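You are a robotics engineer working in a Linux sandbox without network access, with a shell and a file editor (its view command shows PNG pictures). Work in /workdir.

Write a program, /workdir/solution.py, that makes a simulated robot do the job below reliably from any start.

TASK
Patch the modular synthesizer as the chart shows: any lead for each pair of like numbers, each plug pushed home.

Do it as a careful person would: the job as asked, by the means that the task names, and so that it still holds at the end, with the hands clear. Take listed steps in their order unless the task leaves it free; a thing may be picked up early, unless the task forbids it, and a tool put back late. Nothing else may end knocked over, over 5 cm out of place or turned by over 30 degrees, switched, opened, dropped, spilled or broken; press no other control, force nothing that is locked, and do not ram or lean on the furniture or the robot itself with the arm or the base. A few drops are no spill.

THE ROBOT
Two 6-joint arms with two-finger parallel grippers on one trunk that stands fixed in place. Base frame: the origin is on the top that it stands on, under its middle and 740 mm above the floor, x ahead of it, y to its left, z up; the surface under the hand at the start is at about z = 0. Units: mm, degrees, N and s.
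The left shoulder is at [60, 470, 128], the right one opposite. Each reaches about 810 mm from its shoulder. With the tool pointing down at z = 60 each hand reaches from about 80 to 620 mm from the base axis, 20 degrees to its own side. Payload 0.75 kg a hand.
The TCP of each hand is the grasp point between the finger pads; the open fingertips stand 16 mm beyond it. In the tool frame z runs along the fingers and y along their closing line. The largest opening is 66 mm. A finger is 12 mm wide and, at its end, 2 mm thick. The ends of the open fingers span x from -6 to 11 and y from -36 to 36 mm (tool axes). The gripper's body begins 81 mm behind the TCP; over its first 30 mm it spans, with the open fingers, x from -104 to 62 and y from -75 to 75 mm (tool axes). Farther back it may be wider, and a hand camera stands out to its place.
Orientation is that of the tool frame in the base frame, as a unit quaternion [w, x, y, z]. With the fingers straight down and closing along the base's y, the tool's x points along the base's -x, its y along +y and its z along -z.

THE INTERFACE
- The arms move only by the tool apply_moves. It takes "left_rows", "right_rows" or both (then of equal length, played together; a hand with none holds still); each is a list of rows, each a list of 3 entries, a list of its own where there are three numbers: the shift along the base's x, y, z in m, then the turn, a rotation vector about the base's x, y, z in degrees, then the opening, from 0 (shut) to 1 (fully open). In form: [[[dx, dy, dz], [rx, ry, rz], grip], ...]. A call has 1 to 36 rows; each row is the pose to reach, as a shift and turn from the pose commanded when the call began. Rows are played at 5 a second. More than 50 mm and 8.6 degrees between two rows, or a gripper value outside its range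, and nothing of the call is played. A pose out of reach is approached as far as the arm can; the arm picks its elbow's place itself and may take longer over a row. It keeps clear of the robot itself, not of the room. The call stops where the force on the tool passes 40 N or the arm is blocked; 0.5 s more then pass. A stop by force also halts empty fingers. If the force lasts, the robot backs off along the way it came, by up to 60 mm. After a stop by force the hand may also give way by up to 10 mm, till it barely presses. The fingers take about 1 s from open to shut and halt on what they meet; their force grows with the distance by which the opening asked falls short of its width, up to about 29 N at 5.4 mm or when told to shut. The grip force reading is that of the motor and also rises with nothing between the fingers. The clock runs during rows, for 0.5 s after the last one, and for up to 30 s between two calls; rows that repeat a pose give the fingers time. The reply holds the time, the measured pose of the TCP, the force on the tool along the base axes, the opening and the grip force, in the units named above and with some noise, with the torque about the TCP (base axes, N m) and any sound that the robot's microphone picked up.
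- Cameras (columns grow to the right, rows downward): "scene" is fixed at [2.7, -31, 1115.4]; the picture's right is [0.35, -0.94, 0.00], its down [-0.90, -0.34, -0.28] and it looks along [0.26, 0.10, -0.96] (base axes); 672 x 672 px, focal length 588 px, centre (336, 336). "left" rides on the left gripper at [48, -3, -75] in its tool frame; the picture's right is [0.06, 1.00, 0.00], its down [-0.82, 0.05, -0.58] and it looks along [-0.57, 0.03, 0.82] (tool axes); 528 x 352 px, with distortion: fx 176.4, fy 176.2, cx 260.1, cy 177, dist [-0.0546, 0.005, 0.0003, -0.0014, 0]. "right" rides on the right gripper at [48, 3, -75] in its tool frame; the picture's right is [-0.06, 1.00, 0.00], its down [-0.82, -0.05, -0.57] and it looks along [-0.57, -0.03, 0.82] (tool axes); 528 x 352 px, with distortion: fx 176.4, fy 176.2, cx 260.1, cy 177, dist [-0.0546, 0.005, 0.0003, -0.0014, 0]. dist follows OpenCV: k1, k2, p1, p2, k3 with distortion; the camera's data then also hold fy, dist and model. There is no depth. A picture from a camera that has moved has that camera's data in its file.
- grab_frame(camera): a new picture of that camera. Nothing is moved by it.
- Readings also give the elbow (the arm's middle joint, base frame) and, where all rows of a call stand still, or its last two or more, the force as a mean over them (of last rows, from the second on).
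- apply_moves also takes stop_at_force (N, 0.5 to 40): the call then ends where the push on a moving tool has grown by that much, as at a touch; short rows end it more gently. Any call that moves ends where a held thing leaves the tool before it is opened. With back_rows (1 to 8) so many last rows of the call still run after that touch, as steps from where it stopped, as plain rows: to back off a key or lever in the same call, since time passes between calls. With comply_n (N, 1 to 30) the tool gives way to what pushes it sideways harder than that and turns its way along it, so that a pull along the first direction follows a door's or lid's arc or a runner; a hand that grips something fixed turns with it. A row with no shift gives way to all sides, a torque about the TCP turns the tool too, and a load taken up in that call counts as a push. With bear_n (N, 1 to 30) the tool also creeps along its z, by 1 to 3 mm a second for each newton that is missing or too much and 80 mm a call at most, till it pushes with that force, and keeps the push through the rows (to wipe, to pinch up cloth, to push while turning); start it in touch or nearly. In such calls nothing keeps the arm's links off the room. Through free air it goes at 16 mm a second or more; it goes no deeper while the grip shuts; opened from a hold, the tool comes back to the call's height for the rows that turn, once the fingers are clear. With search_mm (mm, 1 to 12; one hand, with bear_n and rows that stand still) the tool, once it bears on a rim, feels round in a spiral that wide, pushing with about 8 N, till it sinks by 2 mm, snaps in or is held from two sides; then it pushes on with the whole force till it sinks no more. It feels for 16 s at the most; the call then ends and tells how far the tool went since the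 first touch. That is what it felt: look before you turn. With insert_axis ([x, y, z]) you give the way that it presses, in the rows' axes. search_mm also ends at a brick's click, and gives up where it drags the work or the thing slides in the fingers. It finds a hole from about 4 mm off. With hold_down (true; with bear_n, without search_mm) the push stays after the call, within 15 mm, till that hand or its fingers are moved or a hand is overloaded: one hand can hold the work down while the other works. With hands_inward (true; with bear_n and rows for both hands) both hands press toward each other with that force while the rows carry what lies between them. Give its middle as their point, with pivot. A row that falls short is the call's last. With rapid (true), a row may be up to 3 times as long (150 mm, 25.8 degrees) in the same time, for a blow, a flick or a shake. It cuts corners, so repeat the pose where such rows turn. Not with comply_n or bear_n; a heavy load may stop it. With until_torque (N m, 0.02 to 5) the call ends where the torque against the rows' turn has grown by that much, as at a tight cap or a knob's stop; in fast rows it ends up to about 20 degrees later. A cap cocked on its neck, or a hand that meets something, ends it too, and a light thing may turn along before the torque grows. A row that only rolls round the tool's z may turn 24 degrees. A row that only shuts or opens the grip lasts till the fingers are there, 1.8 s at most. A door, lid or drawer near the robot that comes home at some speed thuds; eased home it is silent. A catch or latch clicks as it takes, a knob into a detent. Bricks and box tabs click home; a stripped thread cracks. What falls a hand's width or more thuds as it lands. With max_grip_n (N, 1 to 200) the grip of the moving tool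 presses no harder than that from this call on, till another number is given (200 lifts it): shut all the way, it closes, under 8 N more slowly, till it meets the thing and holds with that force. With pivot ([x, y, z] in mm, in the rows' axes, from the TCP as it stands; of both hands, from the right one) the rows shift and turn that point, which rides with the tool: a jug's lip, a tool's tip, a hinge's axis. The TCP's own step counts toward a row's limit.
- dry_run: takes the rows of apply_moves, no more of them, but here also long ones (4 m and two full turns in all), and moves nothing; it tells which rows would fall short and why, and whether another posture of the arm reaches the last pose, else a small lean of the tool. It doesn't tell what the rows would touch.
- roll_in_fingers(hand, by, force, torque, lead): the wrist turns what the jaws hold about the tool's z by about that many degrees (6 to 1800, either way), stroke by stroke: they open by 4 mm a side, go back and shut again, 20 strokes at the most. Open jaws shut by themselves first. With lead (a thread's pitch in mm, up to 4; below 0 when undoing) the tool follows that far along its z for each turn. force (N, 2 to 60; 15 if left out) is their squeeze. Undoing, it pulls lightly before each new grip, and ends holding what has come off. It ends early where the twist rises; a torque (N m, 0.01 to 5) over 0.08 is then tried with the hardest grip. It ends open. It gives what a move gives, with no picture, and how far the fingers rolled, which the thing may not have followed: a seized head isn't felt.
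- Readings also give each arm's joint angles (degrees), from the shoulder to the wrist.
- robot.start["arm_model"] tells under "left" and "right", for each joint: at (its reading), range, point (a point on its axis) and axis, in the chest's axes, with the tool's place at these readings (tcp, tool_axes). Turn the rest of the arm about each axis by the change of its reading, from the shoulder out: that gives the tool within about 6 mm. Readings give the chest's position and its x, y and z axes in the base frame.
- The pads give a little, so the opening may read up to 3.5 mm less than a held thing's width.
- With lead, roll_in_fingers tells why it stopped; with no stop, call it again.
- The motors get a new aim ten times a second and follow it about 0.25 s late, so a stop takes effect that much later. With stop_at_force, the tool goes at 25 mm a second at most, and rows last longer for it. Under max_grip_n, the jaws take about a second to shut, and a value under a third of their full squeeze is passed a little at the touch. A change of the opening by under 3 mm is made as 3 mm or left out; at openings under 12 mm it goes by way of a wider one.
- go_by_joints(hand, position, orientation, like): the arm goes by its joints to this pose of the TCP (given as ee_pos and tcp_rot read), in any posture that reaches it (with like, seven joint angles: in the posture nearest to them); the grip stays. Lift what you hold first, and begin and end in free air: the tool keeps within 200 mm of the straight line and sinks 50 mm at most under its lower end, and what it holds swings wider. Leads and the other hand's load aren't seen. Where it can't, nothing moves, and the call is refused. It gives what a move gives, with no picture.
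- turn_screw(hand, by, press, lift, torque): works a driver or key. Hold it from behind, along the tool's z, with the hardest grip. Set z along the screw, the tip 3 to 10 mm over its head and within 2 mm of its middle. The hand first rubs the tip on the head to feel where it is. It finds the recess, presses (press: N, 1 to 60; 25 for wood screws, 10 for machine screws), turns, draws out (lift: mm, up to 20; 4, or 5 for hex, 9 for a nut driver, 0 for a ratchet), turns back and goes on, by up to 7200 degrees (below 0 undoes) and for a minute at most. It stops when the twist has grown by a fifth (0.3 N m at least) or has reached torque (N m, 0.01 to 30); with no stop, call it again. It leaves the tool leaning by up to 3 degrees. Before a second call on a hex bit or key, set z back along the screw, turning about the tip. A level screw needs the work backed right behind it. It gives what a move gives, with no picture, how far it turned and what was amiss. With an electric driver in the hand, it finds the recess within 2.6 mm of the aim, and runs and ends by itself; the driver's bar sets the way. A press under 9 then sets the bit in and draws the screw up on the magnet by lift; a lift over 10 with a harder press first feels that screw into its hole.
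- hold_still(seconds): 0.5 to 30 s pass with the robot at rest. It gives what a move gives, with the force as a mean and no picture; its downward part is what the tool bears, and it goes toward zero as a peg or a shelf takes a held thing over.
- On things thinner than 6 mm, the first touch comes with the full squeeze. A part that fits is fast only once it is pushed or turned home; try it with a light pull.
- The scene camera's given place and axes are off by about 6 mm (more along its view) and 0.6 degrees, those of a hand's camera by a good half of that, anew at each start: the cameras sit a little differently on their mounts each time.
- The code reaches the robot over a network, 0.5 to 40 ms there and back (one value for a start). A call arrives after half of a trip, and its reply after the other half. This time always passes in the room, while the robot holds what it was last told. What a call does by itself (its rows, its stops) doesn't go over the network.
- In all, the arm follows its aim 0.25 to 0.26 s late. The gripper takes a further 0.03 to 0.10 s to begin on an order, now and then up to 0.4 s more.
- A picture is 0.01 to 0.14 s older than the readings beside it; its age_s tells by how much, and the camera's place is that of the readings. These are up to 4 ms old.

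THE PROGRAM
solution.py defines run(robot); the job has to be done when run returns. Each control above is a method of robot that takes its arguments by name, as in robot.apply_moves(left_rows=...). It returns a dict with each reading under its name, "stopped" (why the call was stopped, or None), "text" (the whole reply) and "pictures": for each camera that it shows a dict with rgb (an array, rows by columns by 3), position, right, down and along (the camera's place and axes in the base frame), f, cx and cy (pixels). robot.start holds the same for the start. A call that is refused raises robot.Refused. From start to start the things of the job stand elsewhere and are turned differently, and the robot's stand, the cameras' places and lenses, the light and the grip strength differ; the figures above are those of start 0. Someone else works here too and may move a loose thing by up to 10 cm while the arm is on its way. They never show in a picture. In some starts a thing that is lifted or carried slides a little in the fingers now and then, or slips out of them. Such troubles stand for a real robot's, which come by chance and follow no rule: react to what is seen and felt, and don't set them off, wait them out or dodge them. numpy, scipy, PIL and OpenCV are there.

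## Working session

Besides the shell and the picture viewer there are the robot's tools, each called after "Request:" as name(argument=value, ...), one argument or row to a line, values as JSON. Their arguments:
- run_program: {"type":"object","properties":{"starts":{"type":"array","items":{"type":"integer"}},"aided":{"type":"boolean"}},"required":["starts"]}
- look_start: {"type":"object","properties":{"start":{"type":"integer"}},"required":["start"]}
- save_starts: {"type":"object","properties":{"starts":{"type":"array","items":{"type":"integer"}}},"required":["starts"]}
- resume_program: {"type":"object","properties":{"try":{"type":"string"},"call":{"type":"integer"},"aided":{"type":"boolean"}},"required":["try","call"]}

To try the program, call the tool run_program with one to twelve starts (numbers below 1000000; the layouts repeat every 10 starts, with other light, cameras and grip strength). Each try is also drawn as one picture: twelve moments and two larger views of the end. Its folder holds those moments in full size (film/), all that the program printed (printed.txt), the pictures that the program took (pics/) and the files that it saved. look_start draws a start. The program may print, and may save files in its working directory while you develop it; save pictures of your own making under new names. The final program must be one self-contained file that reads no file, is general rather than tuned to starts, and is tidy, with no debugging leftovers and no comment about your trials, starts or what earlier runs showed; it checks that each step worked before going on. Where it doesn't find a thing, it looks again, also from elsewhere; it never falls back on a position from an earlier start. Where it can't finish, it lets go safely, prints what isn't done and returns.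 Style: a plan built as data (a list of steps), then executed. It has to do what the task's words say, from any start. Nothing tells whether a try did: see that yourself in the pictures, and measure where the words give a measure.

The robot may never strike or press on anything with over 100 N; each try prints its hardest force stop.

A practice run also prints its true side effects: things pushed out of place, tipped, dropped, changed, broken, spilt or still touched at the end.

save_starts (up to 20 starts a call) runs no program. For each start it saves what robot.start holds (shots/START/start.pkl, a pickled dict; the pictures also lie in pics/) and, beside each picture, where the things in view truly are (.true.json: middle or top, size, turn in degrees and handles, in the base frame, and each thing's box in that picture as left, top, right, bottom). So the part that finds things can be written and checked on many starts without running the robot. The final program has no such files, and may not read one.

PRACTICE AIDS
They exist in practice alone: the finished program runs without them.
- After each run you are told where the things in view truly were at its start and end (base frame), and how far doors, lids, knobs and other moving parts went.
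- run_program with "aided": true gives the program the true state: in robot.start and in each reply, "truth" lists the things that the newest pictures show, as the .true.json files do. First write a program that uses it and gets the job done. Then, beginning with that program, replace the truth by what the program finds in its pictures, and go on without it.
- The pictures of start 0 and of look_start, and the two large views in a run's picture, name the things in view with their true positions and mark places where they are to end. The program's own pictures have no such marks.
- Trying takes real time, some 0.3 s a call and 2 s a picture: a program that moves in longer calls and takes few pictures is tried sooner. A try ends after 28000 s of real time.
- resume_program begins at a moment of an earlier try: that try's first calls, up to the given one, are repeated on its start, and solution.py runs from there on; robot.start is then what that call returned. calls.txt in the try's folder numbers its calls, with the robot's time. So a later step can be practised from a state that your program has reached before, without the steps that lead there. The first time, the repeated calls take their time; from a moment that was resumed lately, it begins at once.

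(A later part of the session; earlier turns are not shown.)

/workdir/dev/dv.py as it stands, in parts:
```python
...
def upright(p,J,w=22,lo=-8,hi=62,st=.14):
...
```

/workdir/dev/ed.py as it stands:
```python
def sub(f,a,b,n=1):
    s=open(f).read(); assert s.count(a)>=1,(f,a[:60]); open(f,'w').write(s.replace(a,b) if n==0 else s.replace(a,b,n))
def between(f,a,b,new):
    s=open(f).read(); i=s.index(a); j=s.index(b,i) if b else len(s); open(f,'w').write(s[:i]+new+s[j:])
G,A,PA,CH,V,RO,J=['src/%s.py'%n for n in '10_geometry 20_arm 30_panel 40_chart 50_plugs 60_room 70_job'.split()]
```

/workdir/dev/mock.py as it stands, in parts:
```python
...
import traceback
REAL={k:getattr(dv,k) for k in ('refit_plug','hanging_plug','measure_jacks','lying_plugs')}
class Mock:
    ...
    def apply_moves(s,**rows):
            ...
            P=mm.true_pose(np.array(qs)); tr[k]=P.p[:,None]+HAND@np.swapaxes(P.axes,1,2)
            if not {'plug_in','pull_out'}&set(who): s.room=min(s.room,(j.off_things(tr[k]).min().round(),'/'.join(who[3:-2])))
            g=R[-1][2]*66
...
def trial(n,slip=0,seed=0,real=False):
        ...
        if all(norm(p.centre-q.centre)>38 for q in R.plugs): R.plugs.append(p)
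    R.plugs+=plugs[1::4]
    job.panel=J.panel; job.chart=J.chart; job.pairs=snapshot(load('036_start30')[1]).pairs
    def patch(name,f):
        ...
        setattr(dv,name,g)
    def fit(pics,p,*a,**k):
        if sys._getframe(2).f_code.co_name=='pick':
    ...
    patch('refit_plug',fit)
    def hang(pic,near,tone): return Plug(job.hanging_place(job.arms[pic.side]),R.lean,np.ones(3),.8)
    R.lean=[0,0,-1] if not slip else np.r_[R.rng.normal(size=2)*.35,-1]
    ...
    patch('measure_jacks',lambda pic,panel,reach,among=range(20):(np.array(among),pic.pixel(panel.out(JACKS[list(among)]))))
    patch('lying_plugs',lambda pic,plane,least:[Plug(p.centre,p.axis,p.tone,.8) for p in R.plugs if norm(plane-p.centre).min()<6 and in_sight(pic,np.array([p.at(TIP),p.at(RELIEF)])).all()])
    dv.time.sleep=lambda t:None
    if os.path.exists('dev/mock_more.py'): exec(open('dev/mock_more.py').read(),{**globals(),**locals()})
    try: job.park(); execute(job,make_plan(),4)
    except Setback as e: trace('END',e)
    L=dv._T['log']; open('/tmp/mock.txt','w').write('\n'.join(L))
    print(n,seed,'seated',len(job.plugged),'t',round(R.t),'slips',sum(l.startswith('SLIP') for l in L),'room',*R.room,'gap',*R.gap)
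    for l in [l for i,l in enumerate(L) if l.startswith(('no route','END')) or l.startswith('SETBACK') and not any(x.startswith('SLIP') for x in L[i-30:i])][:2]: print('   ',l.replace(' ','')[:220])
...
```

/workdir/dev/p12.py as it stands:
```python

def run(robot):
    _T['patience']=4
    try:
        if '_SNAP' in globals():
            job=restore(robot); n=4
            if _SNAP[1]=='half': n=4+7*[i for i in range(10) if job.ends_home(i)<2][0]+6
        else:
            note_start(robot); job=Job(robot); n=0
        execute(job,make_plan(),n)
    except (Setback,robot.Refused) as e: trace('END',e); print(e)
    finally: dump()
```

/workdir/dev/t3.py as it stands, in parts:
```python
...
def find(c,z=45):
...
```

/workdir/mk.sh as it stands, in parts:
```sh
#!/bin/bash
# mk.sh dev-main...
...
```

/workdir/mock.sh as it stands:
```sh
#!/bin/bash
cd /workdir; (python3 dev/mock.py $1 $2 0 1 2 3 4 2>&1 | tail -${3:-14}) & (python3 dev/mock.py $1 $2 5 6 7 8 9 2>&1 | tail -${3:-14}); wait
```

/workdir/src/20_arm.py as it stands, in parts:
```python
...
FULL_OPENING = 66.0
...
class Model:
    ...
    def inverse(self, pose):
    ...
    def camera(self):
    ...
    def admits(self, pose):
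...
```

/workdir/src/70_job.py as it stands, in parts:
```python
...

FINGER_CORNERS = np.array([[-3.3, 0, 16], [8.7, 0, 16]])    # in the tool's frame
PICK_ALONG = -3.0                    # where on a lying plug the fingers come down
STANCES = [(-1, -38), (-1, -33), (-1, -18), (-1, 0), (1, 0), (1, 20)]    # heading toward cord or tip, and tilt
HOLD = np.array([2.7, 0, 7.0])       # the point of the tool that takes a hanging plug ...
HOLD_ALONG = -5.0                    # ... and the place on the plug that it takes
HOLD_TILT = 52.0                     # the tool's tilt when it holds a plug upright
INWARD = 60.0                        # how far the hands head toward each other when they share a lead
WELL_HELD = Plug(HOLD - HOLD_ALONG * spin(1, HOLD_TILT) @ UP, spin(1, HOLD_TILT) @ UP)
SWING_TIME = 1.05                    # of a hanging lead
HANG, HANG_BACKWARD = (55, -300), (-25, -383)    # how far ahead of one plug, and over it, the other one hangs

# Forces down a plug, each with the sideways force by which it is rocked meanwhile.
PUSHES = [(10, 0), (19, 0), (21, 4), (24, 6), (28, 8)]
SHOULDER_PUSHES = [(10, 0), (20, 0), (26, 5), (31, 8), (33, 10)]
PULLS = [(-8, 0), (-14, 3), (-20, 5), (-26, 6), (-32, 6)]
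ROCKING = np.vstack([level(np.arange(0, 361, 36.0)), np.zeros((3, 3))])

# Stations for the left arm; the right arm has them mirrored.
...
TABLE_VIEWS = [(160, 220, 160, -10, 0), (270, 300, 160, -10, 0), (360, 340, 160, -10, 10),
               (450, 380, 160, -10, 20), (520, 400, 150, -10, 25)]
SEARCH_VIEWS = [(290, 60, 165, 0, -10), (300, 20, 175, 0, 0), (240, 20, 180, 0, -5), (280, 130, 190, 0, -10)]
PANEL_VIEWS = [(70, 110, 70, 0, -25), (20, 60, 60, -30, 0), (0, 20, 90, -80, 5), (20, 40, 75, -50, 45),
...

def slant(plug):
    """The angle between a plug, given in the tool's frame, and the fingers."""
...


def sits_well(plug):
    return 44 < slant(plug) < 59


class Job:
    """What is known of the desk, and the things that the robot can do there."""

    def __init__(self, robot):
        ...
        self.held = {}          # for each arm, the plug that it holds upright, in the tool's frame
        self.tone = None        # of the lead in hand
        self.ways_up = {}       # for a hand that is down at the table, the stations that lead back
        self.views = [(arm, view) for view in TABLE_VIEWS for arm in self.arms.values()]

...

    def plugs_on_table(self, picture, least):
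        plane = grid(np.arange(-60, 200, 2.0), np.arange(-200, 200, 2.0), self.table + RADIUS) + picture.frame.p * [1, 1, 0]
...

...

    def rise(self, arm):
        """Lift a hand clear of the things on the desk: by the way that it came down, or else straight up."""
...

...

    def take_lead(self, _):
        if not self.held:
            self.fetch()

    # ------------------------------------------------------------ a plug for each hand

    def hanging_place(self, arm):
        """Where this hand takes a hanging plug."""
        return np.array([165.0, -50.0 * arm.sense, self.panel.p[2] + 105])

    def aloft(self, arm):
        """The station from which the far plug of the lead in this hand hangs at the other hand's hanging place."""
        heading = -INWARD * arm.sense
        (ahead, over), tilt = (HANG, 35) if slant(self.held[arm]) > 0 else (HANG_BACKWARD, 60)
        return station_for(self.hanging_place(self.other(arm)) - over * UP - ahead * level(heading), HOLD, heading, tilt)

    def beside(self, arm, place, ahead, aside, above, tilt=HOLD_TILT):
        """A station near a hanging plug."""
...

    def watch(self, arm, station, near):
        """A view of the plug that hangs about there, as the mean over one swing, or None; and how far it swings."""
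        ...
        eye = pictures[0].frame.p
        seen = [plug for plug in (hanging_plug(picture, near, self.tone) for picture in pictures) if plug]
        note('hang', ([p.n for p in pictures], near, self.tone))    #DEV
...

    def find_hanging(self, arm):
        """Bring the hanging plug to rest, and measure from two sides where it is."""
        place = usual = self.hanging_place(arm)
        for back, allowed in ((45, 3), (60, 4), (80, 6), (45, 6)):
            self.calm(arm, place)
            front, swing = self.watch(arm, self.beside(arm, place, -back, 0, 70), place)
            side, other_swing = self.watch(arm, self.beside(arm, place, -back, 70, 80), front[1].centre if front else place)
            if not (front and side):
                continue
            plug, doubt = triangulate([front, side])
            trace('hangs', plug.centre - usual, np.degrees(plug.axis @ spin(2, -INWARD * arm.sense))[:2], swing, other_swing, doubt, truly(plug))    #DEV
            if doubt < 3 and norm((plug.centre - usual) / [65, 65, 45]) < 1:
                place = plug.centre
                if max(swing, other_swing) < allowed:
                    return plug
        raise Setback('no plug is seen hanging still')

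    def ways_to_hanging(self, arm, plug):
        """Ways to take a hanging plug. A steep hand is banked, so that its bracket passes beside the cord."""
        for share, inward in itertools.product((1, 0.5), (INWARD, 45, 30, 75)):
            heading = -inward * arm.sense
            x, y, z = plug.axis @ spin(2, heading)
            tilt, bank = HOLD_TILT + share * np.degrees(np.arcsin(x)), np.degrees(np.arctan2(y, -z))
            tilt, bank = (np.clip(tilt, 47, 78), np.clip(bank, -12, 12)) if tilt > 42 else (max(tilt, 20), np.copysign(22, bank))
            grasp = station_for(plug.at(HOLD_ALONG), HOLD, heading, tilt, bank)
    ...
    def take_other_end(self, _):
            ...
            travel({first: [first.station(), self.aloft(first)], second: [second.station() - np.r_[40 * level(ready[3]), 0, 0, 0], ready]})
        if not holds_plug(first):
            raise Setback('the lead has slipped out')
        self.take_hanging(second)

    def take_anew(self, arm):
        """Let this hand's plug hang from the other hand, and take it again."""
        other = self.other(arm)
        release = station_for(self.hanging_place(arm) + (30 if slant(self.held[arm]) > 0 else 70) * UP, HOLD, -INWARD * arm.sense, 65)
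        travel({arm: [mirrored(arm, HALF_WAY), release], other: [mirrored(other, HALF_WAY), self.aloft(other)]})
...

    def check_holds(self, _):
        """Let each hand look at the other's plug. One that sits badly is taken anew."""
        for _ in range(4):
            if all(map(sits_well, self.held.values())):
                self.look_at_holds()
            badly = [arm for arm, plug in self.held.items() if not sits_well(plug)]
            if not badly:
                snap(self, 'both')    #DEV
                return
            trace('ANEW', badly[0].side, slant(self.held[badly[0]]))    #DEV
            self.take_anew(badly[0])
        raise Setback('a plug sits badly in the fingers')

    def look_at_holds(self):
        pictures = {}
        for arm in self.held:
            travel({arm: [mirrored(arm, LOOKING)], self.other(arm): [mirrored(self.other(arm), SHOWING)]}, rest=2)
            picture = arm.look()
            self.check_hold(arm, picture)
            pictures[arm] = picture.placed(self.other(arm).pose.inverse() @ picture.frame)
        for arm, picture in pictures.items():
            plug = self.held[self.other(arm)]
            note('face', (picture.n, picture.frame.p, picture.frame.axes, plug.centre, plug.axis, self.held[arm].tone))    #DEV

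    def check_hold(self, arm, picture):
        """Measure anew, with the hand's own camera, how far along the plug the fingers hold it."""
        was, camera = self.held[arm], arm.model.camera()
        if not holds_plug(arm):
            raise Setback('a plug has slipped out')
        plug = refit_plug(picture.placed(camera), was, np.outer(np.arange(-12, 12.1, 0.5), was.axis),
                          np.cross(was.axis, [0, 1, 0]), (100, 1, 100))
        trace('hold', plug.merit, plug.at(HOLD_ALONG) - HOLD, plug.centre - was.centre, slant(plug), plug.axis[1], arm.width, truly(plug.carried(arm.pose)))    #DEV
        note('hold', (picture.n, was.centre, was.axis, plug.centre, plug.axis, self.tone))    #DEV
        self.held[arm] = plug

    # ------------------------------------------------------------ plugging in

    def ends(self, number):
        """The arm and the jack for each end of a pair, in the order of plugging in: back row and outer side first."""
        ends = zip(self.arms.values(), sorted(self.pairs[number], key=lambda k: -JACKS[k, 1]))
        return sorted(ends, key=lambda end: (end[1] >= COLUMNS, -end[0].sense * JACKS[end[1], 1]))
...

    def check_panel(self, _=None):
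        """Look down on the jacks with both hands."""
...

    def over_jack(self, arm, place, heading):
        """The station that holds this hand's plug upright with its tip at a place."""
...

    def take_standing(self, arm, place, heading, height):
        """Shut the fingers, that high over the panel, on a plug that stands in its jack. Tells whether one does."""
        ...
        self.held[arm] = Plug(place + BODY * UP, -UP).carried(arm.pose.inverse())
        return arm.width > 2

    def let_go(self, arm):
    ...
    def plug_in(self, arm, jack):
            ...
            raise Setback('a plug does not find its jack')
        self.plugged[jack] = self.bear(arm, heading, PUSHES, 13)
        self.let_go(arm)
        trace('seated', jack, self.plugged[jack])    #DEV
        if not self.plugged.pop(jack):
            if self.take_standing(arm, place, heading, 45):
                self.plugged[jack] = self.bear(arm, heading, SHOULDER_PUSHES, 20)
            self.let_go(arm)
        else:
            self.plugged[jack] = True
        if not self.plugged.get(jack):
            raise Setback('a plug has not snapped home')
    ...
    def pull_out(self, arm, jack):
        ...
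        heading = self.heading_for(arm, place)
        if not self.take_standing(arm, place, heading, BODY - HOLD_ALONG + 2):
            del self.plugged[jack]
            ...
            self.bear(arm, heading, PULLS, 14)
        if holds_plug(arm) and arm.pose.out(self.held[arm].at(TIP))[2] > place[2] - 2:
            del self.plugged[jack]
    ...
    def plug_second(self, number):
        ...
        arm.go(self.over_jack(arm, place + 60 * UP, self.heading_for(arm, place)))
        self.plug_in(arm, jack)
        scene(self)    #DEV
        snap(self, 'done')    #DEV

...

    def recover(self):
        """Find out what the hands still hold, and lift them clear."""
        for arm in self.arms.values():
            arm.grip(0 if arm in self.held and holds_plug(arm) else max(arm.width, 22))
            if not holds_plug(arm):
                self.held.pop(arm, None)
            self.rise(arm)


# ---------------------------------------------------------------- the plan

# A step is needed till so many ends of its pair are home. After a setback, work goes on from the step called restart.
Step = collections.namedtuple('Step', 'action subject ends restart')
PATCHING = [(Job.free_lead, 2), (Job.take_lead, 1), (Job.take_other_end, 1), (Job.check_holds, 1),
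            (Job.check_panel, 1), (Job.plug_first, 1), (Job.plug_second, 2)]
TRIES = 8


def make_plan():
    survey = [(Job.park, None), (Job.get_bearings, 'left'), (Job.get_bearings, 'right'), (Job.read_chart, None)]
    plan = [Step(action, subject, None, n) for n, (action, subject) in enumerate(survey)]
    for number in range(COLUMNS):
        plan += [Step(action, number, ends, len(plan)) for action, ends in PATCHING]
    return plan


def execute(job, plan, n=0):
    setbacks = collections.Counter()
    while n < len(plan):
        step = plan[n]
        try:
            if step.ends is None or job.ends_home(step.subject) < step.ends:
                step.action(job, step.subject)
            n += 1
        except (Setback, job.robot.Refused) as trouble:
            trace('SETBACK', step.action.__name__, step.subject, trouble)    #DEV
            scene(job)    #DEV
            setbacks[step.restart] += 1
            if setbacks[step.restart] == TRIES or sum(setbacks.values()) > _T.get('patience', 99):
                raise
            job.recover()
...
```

View /workdir/v/m.png

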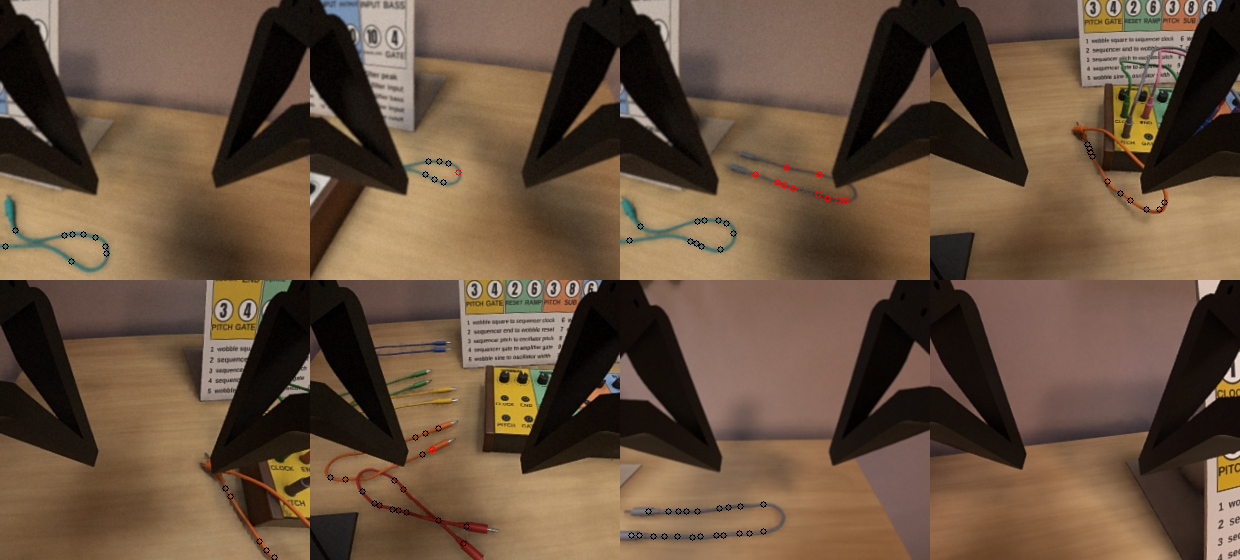

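```bash
cd /workdir && python3 - <<'E'
exec(open('dev/ed.py').read())
between(J,'FINGER_CORNERS =','# Forces down','''FINGER_CORNERS = np.array([[-3.3, 0, 16], [8.7, 0, 16]])    # in the tool's frame
CLOSING = np.array([0.0, 1.0, 0.0])  # the line along which the fingers close
PICK_ALONG = -3.0                    # where on a lying plug the fingers come down
HOLD = np.array([2.7, 0, 7.0])       # the point of the tool that takes a hanging plug ...
HOLD_ALONG = -5.0                    # ... and the place on the plug that it takes
HOLD_TILT = 53.0                     # the tool's tilt when it holds a plug upright
WELL_HELD = Plug(HOLD - HOLD_ALONG * spin(1, HOLD_TILT) @ UP, spin(1, HOLD_TILT) @ UP)
INWARD = 60.0                        # how far the hands head toward each other when they share a lead
SWING_TIME = 1.05                    # of a hanging lead
HANG = np.array([55.0, 0, -300.0])   # where one plug hangs, from the hand that holds the other

# How a lead can be taken from the table: what to look for, and stances (heading along or against it, and tilt).
Take = collections.namedtuple('Take', 'find least stances')
BY_PLUG = Take(lying_plugs, 0.5, [(-1, -38), (-1, -33), (-1, -43)])
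BY_CORD = Take(lying_cords, 0.25, [(way, tilt) for tilt in (0, 15, -15) for way in (1, -1)])

''')
sub(J,'''               (450, 380, 160, -10, 20), (520, 400, 150, -10, 25)]
''','''               (450, 380, 160, -10, 20), (520, 400, 150, -10, 25), (170, 90, 190, -45, 0)]
''')
between(J,'def sits_well(','class Job','''def outward(plug):
    """The way across a held plug and out of the fingers."""
    return np.cross(plug.axis, CLOSING)


def sits_well(plug):
    """Whether a plug, given in the tool's frame, is held firmly and so that it can be put in upright."""
    off = plug.at(HOLD_ALONG) - HOLD
    return 44 < slant(plug) < 60 and -10 < off @ outward(plug) < 8.5 and -7 < off @ plug.axis < 8


''')
sub(J,'''def slant(plug):''','''def holds_anything(arm):
    return 1 < arm.width < 11


def slant(plug):''')
sub(J,'''        self.tone = None        # of the lead in hand
''','''        self.tone = None        # of the lead in hand
        self.used_tones = []    # of the leads that are plugged in
''')
between(J,'    def plugs_on_table(','    def rise(','''    def on_table(self, picture, take):
        """The plugs, or the pieces of cord, that a picture shows on the table; the handiest first."""
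        def drawback(thing):
            if take is BY_PLUG:
                return thing.centre[0] / 300 - thing.merit + 3 * clutter(picture, thing)
            novelty = min([norm((thing.tone - tone) * [0.5, 1, 1]) for tone in self.used_tones] + [0.4])
            return -thing.merit * novelty * min(self.off_things(thing.centre), 100)

        plane = grid(np.arange(-60, 200, 2.0), np.arange(-200, 200, 2.0), self.table + RADIUS) + picture.frame.p * [1, 1, 0]
        things = [thing for thing in take.find(picture, plane, take.least) if off_robot(thing.centre) > 0
                  and self.off_things(np.linspace(thing.centre, picture.frame.p, 40)).min() > 2]
        return sorted(things, key=drawback)

    def way_down(self, arm, thing, take):
        """Stations from where the hand is, down to a thing on the table; None if there is no room or no reach."""
        here = arm.station()
        for bank, (way, tilt) in itertools.product((0, -10, 10, -20, 20), take.stances):
            lowest = FINGER_CORNERS[np.argmin(FINGER_CORNERS @ attitude(0, tilt)[2])]
            place = np.r_[thing.at(PICK_ALONG)[:2], self.table + abs(bank) / 8]
            station = arm.station(pose_at(station_for(place, lowest, bearing(way * thing.axis), tilt, bank)))
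            over = station - np.r_[30 * attitude(*station[3:])[:, 2], 0, 0, 0]
            if self.room_along(arm, [over, over, station]) < 5 or not arm.model.admits(pose_at(station)):
                continue
            turned = np.r_[here[:3], station[3], 0, 0]
            for detour in ([], [turned, np.r_[over[:2], 150, over[3:]]], [turned, np.r_[here[:2], 80, over[3:]]]):
                if self.room_along(arm, [here, *detour, over, station]) > 5 and arm.may(*detour, over, station):
                    return [*detour, over, station]
        return None

    def search(self, take):
        """Look over the table, view by view, till a lead has been taken. Returns the arm that holds it, or None."""
        for _ in range(len(self.views)):
            arm, view = self.views[0]
            arm.opening = FULL_OPENING
            travel({arm: [mirrored(arm, PARK), mirrored(arm, view)], self.other(arm): [mirrored(self.other(arm), PARK)] * 2}, rest=2)
            things = self.on_table(arm.look(), take)[:8]
            trace('plugs', *[np.r_[p.centre[:2], p.merit] for p in things[:4]])    #DEV
            ways = ((thing, self.way_down(arm, thing, take)) for thing in things)
            for thing, way in itertools.islice(((thing, way) for thing, way in ways if way), 3):
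                if self.pick(arm, thing, take, way):
                    return arm
            self.views.append(self.views.pop(0))
        return None

    def pick(self, arm, thing, take, way):
        """Look at a plug or a piece of cord from close by, and take it up. Tells whether that worked."""
        self.ways_up[arm] = way[-2::-1] + [arm.station()]
        arm.opening = FULL_OPENING
        arm.go(*way[:-1], rest=2)
        around = grid(np.arange(-36, 37, 2.0), np.arange(-36, 37, 2.0), self.table + RADIUS) + thing.centre * [1, 1, 0]
        found = min(take.find(arm.look(), around, 0.6 * take.least), default=None,
                    key=lambda seen: norm(seen.centre - thing.centre) - 30 * seen.merit)
        trace('pick', found and found.merit, found and found.centre, thing.centre, way[-1][3:])    #DEV
        way = found and self.way_down(arm, found, take)
        if way:
            self.ways_up[arm][:0] = way[-2::-1]
            arm.opening = 19
            down = [way[-1] + np.r_[z * UP, 0, 0, 0] for z in (14, 10, 7, 5, 3.5)]
            arm.go(*way[:-1], down[0], rest=3)
            for _ in range(3):
                if norm((arm.station() - down[0])[:2]) > 1.5:
                    arm.go(down[0], rest=1)
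            arm.go(*down[1:], rest=2)
            arm.feel_down(np.zeros(3), way[-1][2] - (3 if take is BY_PLUG else 7), min(arm.force[2], 3) + 3)
            trace('down', arm, (arm.station()[:3] - way[-1][:3]) @ spin(2, way[-1][3]))    #DEV
            found.centre[2] += arm.pose.p[2] - way[-1][2]
            self.tone = found.tone
            if take is BY_PLUG:
                self.take_hold(arm, found)
            else:
                arm.grip(0)
                trace('shut', arm.width)    #DEV
        self.rise(arm)
        if holds_anything(arm):
            self.lift(arm, thing.centre)
        return holds_anything(arm)

    def lift(self, arm, place):
        """Lift a lead that was taken at that place over the open table, where any other that lay across it drops off."""
        x, y = np.clip(place[0], 290, 480), np.clip(abs(place[1]) + 130, 330, 420)
        arm.go(mirrored(arm, (x, y, 220, -10, 10)), mirrored(arm, (x, y, 450, -10, 30)), rest=3)

    def lay_out(self, arm):
        """Lay the lead that hangs from this hand on the open table, with its far end toward the synthesizer."""
        starts = [(x, y) for y in range(215, 400, 15) for x in (300, 250, 350)]
        x, y = next((xy for xy in starts if self.off_things(mirrored(arm, (*xy, 0, 0, 0))[:3]) > 55), starts[-1])
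        sweep = [(x, y, 410, -20, 15), (x + 20, y + 40, 240, -10, 0), (x + 90, 455, 50, -10, 0), (x + 90, 455, 36, -10, 0)]
        arm.go(mirrored(arm, sweep[0]), rest=5)
        arm.go(*[mirrored(arm, view) + np.r_[self.table * UP, 0, 0, 0] for view in sweep[1:]], pace=0.6)
        arm.grip(FULL_OPENING)
        self.held.pop(arm, None)
        self.rise(arm)
        self.views.sort(key=lambda own: (own[0] is not arm, abs(own[1][0] - x)))

''')
between(J,'    def take_lead(','    # ------------------------------------------------------------ a plug for each','''    def take_lead(self, _):
        """Take a free lead by a plug. If no plug lies so that it can be taken, a lead is laid out anew."""
        for _ in range(4):
            if self.held or self.search(BY_PLUG):
                return
            arm = self.search(BY_CORD)
            if arm is None:
                break
            self.lay_out(arm)
            scene(self)    #DEV
        raise Setback('no free lead is to be had')

''')
between(J,'    def aloft(','    def beside(','''    def aloft(self, arm):
        """The station from which the far plug of the lead in this hand hangs at the other hand's hanging place."""
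        heading = -INWARD * arm.sense
        return station_for(self.hanging_place(self.other(arm)) - spin(2, heading) @ HANG, HOLD, heading, 35)

''')
sub(J,"def watch(self, arm, station, near):","def watch(self, arm, station, near, reach):")
sub(J,"hanging_plug(picture, near, self.tone)","hanging_plug(picture, near, self.tone, reach)")
between(J,'    def find_hanging(','    def ways_to_hanging(','''    def find_hanging(self, arm):
        """Bring the hanging plug to rest at this hand's hanging place, and measure from two sides where it is."""
        holder, place = self.other(arm), self.hanging_place(arm)
        for back, allowed in ((46, 3), (56, 3), (70, 4), (46, 6), (56, 6)):
            if not holds_plug(holder):
                raise Setback('the lead has slipped out')
            self.calm(arm, place)
            front, swing = self.watch(arm, self.beside(arm, place, -back, 0, 70), place, back)
            side, other_swing = self.watch(arm, self.beside(arm, place, -back, 70, 80), front[1].centre if front else place, back)
            holder.read(arm.reply)
            if not (front and side):
                continue
            plug, doubt = triangulate([front, side])
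            trace('hangs', plug.centre - place, np.degrees(plug.axis @ spin(2, -INWARD * arm.sense))[:2], swing, other_swing, doubt, truly(plug))    #DEV
            better = holder.station() + np.r_[place - plug.centre, 0, 0, 0]
            if doubt > 3 or norm((better - self.aloft(holder))[:3]) > 90:
                continue
            if norm(plug.centre - place) > 28:
                holder.go(better, pace=0.4)
            elif max(swing, other_swing) < allowed:
                return plug
        raise Setback('no plug is seen hanging still')

''')
sub(J,"np.clip(tilt, 47, 78)","np.clip(tilt, 47, 88)")
sub(J,'''        if not holds_plug(first):
            raise Setback('the lead has slipped out')
        self.take_hanging(second)''','''        self.take_hanging(second)''')
sub(J,"(30 if slant(self.held[arm]) > 0 else 70) * UP","30 * UP")
between(J,'    def check_holds(','    # ------------------------------------------------------------ plugging in','''    def check_holds(self, _):
        """Let each hand look at the other's plug, and again from elsewhere if one sits badly. That is taken anew."""
        for _ in range(4):
            for shift in ([0, 0, 0], [25, 0, 0]):
                seen = self.look_at_holds(shift)
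                badly = [arm for arm, plug in seen.items() if not sits_well(plug)]
                if not badly:
                    self.held = seen
                    snap(self, 'both')    #DEV
                    return
            trace('ANEW', badly[0].side)    #DEV
            self.take_anew(badly[0])
        raise Setback('a plug sits badly in the fingers')

    def look_at_holds(self, shift):
        """For each arm, its plug as both hands see it."""
        pictures, seen = {}, {}
        for arm in self.arms.values():
            other = self.other(arm)
            travel({arm: [mirrored(arm, LOOKING)], other: [mirrored(other, SHOWING) + np.r_[shift, 0, 0, 0]]}, rest=2)
            picture = arm.look()
            self.check_hold(arm, picture)
            pictures[other] = picture.placed(other.pose.inverse() @ picture.frame)
        for arm, was in self.held.items():
            note('face', (pictures[arm].n, pictures[arm].frame.p, pictures[arm].frame.axes, was.centre, was.axis, self.tone))    #DEV
            plug = match_held(pictures[arm], was, (5, 13), CLOSING, 22)
            seen[arm] = Plug(plug.at((was.centre - plug.centre) @ plug.axis), plug.axis)
            trace('aside', arm.side, plug.merit, (plug.at(HOLD_ALONG) - HOLD) @ np.c_[outward(plug), plug.axis], slant(plug), (plug.at(TIP) - was.at(TIP)) @ outward(was))    #DEV
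        return seen

    def check_hold(self, arm, picture):
        """Measure anew, with the hand's own camera, how far along the plug the fingers hold it."""
        if not holds_plug(arm):
            raise Setback('a plug has slipped out')
        was = Plug(self.held[arm].centre * [1, 0, 1], self.held[arm].axis * [1, 0, 1])
        picture = picture.placed(arm.model.camera())
        plug = match_held(picture, was, (14, 1.5), outward(was), 0)
        self.held[arm] = fit_plug([picture], plug, [outward(was), was.axis], (100, 25, 100))
        trace('hold', plug.merit, (plug.at(HOLD_ALONG) - HOLD) @ np.c_[outward(plug), plug.axis], (plug.centre - was.centre) @ was.axis, slant(plug), arm.width, truly(plug.carried(arm.pose)))    #DEV
        note('hold', (picture.n, was.centre, was.axis, plug.centre, plug.axis, self.tone))    #DEV

''')
between(J,'    def check_panel(','    def over_jack(','''    def check_panel(self, _):
        """Look down on the jacks. If they are not where they were, find them anew."""
        travel({arm: [np.r_[self.panel.out([-30, 100 * arm.sense, 150]), -15 * arm.sense, 15, 0]]
                for arm in self.arms.values()}, rest=2)
        for arm in self.arms.values():
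            picture = arm.look()
            indices, pixels = measure_jacks(picture, self.panel, 6)
            trace('free', indices, (picture.on_level(pixels, self.panel.p[2]) - self.panel.out(JACKS[indices])).mean(0) if len(indices) else '')    #DEV
            if 2 * len(indices) > len(JACKS) - len(self.plugged):
                return
            found = find_jacks(picture, self.panel.p[2])
            if found:
                self.panel = level_fit(JACKS[found[0]], picture.on_level(found[1], self.panel.p[2]))
                trace('MOVED', self.panel.p)    #DEV
                return

''')
between(J,"        self.plugged[jack] = self.bear(arm, heading, PUSHES, 13)","        if not self.plugged.get(jack):",'''        self.plugged[jack] = self.bear(arm, heading, PUSHES, 13)
        self.let_go(arm)
        trace('seated', jack, self.plugged[jack])    #DEV
        if not self.plugged[jack]:
            if self.take_standing(arm, jack, place, heading, 45):
                self.plugged[jack] = self.bear(arm, heading, SHOULDER_PUSHES, 20)
            self.let_go(arm)
''')
sub(J,"def take_standing(self, arm, place, heading, height):","def take_standing(self, arm, jack, place, heading, height):")
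sub(J,"        return arm.width > 2\n","        if not holds_anything(arm):\n            del self.plugged[jack]\n        return jack in self.plugged\n")
between(J,"        if not self.take_standing(arm, place, heading, BODY","        if holds_plug(arm) and arm.pose.out",'''        if self.take_standing(arm, jack, place, heading, BODY - HOLD_ALONG + 2):
            self.bear(arm, heading, PULLS, 14)
''')
sub(J,"        self.plug_in(arm, jack)\n        scene(self)","        self.plug_in(arm, jack)\n        self.used_tones.append(self.tone)\n        scene(self)")
between(J,'    def recover(',None,'''    def recover(self):
        """Find out what the hands still hold, and lift them clear."""
        for arm in self.arms.values():
            arm.grip(arm.opening)
            if not holds_plug(arm):
                self.held.pop(arm, None)
        for arm in self.arms.values():
            dangling = holds_anything(arm) and not self.held and len(self.plugged) % 2 == 0
            if arm not in self.held and not dangling:
                arm.grip(max(arm.width, 22))
            self.rise(arm)
            if dangling:
                self.put_away(arm)

    def put_away(self, arm):
        self.other(arm).go(mirrored(self.other(arm), PARK))
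        self.lay_out(arm)

    def give_up(self, _):
        """Put down what the hands hold: a free lead on the table, the loose end of another on the panel."""
        for arm in list(self.held):
            if len(self.plugged) % 2:
                place = self.panel.out([CASE_FRONT + 15, 80 * arm.sense, 0])
                arm.go(*[self.over_jack(arm, place + z * UP, self.heading_for(arm, place)) for z in (100, 8)])
                self.let_go(arm)
                self.rise(arm)
            elif len(self.held) == 2:
                self.let_hang(arm)
            else:
                self.put_away(arm)


# ---------------------------------------------------------------- the plan

# A step is needed till so many ends of its pair are home. After a setback, work goes on from the step called restart.
Step = collections.namedtuple('Step', 'action subject ends restart')
SURVEY = [(Job.park, None), (Job.get_bearings, 'left'), (Job.get_bearings, 'right'), (Job.read_chart, None)]
PATCHING = [(Job.free_lead, 2), (Job.take_lead, 1), (Job.take_other_end, 1), (Job.check_holds, 1),
            (Job.check_panel, 1), (Job.plug_first, 1), (Job.plug_second, 2)]
ENDING = [Step(Job.give_up, None, None, 0), Step(Job.park, None, None, 1)]
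TRIES = 8


def make_plan():
    plan = [Step(action, subject, None, n) for n, (action, subject) in enumerate(SURVEY)]
    for number in range(COLUMNS):
        plan += [Step(action, number, ends, len(plan)) for action, ends in PATCHING]
    return plan


def execute(job, plan):
    """Carry out the steps, till all are done or one has failed too often."""
    n, setbacks, shaken = 0, collections.Counter(), False
    n = _T.pop('first', 0)    #DEV
    while n < len(plan):
        step = plan[n]
        try:
            if shaken:
                shaken = False
                job.recover()
                snap(job, 'recovered')    #DEV
            if step.ends is None or job.ends_home(step.subject) < step.ends:
                step.action(job, step.subject)
            n += 1
        except (Setback, job.robot.Refused) as trouble:
            trace('SETBACK', step.action.__name__, step.subject, trouble)    #DEV
            scene(job)    #DEV
            n, shaken = step.restart, True
            setbacks[n] += 1
            if setbacks[n] == TRIES:
                print(f'Giving up: {trouble}.')
                return


def run(robot):
    job = Job(robot)
    job = _T.get('job', job)    #DEV
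    execute(job, make_plan())
    execute(job, ENDING)
    if not job.pairs:
        print('Not done: no lead is plugged in.')
    for number, pair in enumerate(job.pairs):
        if job.ends_home(number) < 2:
            print('Not done: the lead between', ' and '.join(f'jack {k % COLUMNS + 1} of row {k // COLUMNS + 1}' for k in pair))
''')
sub(J,'''        for arm in list(self.held):
            if len(self.plugged) % 2:''','''        self.recover()
        for arm in list(self.held):
            if len(self.plugged) % 2:''')
between(J,'    def take_anew(','    def check_holds(','''    def let_hang(self, arm):
        """Let go of this hand's plug, so that it hangs from the other hand."""
        other = self.other(arm)
        travel({arm: [mirrored(arm, HALF_WAY), self.beside(arm, self.hanging_place(arm), 0, 0, 30, 65)],
                other: [mirrored(other, HALF_WAY), self.aloft(other)]})
        arm.grip(FULL_OPENING)
        del self.held[arm]
        arm.go(self.beside(arm, self.hanging_place(arm), -70, 0, 40, 65), pace=0.5)

''')
sub(J,"            self.take_anew(badly[0])\n","            self.let_hang(badly[0])\n            self.take_other_end(None)\n")
open('dev/p12.py','w').write('''
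_run=run
def run(robot):
    global TRIES
    TRIES=5
    try:
        if '_SNAP' in globals():
            job=_T['job']=restore(robot); _T['first']=4
            if _SNAP[1]=='half': _T['first']=4+7*[i for i in range(10) if job.ends_home(i)<2][0]+6
        else: note_start(robot)
        _run(robot)
    finally: dump()
''')
M='dev/mock.py'
sub(M,"('refit_plug',","('fit_plug','match_held','lying_cords',")
between(M,"    def fit(pics","    def hang(","""    patch('fit_plug',lambda pics,p,*a,**k:Plug(p.centre,p.axis,np.ones(3),.8))
    patch('match_held',lambda pic,p,reach,*a:Plug(p.centre+(R.rng.random()<10*slip and reach[1]>5)*10*outward(p),p.axis,np.ones(3),.8))
    def lying(pic,plane,least,cord=False):
        out=[Plug(p.at(-120*cord),p.axis,p.tone,.8) for p in R.plugs if norm(plane-p.at(-120*cord)).min()<6 and in_sight(pic,np.array([p.at(TIP-120*cord),p.at(RELIEF-120*cord)])).all()]
        if len(plane)<50 and out:
            R.last=min(R.plugs,key=lambda q:norm(q.at(-120*cord)-plane.mean((0,1)))); R.plugs.remove(R.last)
        return out
    patch('lying_plugs',lying); patch('lying_cords',lambda *a:lying(*a,True))
    def lay(arm):
        Job.lay_out(job,arm); R.plugs.append(Plug([arm.pose.p[0]-90,280*arm.sense,job.table+5],-level(70*arm.sense),np.ones(3))); trace('LAID')
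    job.lay_out=lay
""")
sub(M,"def hang(pic,near,tone)","def hang(pic,near,tone,reach)")
between(M,"    patch('lying_plugs',lambda pic,plane","    dv.time.sleep","")
between(M,"    try: job.park()","    L=dv._T","    job.park(); dv._T.update(first=4,job=job); dv.run(R)\n")
sub(M,"'room',*R.room","'laid',L.count('LAID'),'room',*R.room")
sub(M,"    R.plugs+=plugs[1::4]\n","    R.plugs=(R.plugs+plugs[1::4])[:10]\n")
sub(M,"who[3:-2]","who[4:-2]",0)
E
./mk.sh dev/p12.py && ./mock.sh 0.0 0 2>&1 | cut -c1-230
```

```text
Giving up: the right arm does not reach.
Not done: the lead between jack 4 of row 1 and jack 5 of row 1
Not done: the lead between jack 6 of row 1 and jack 7 of row 1
Not done: the lead between jack 8 of row 1 and jack 9 of row 1
Not done: the lead between jack 1 of row 1 and jack 3 of row 1
Not done: the lead between jack 2 of row 1 and jack 3 of row 2
Not done: the lead between jack 10 of row 1 and jack 6 of row 2
Not done: the lead between jack 8 of row 2 and jack 9 of row 2
Not done: the lead between jack 4 of row 2 and jack 7 of row 2
Not done: the lead between jack 1 of row 2 and jack 5 of row 2
Not done: the lead between jack 2 of row 2 and jack 10 of row 2
9 9 seated 0 t 74 slips 0 laid 1 room 33.0 take_lead/search/pick/feel_down/lower/nudge/play gap 179.0 
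    norouteright[[259.97,-300.03,230.05,0.0,0.01,0.01],[239.97,-334.67,230.05,0.0,0.01,0.01],[108.02,-48.7,219.66,60.0,53.0,0.0]]
    SETBACKtake_other_end0therightarmdoesnotreach
Giving up: the right arm does not reach.
Not done: the lead between jack 4 of row 1 and jack 5 of row 1
Not done: the lead between jack 6 of row 1 and jack 7 of row 1
Not done: the lead between jack 8 of row 1 and jack 9 of row 1
Not done: the lead between jack 1 of row 1 and jack 3 of row 1
Not done: the lead between jack 2 of row 1 and jack 3 of row 2
Not done: the lead between jack 10 of row 1 and jack 6 of row 2
Not done: the lead between jack 8 of row 2 and jack 9 of row 2
Not done: the lead between jack 4 of row 2 and jack 7 of row 2
Not done: the lead between jack 1 of row 2 and jack 5 of row 2
Not done: the lead between jack 2 of row 2 and jack 10 of row 2
4 4 seated 0 t 79 slips 0 laid 1 room 23.0 take_lead/search/pick/go/travel gap 198.0 
    norouteright[[259.97,-300.02,230.05,0.0,0.01,0.01],[239.97,-334.66,230.05,0.0,0.01,0.01],[108.02,-48.7,221.55,60.0,53.0,0.0]]
    SETBACKtake_other_end0therightarmdoesnotreach
```

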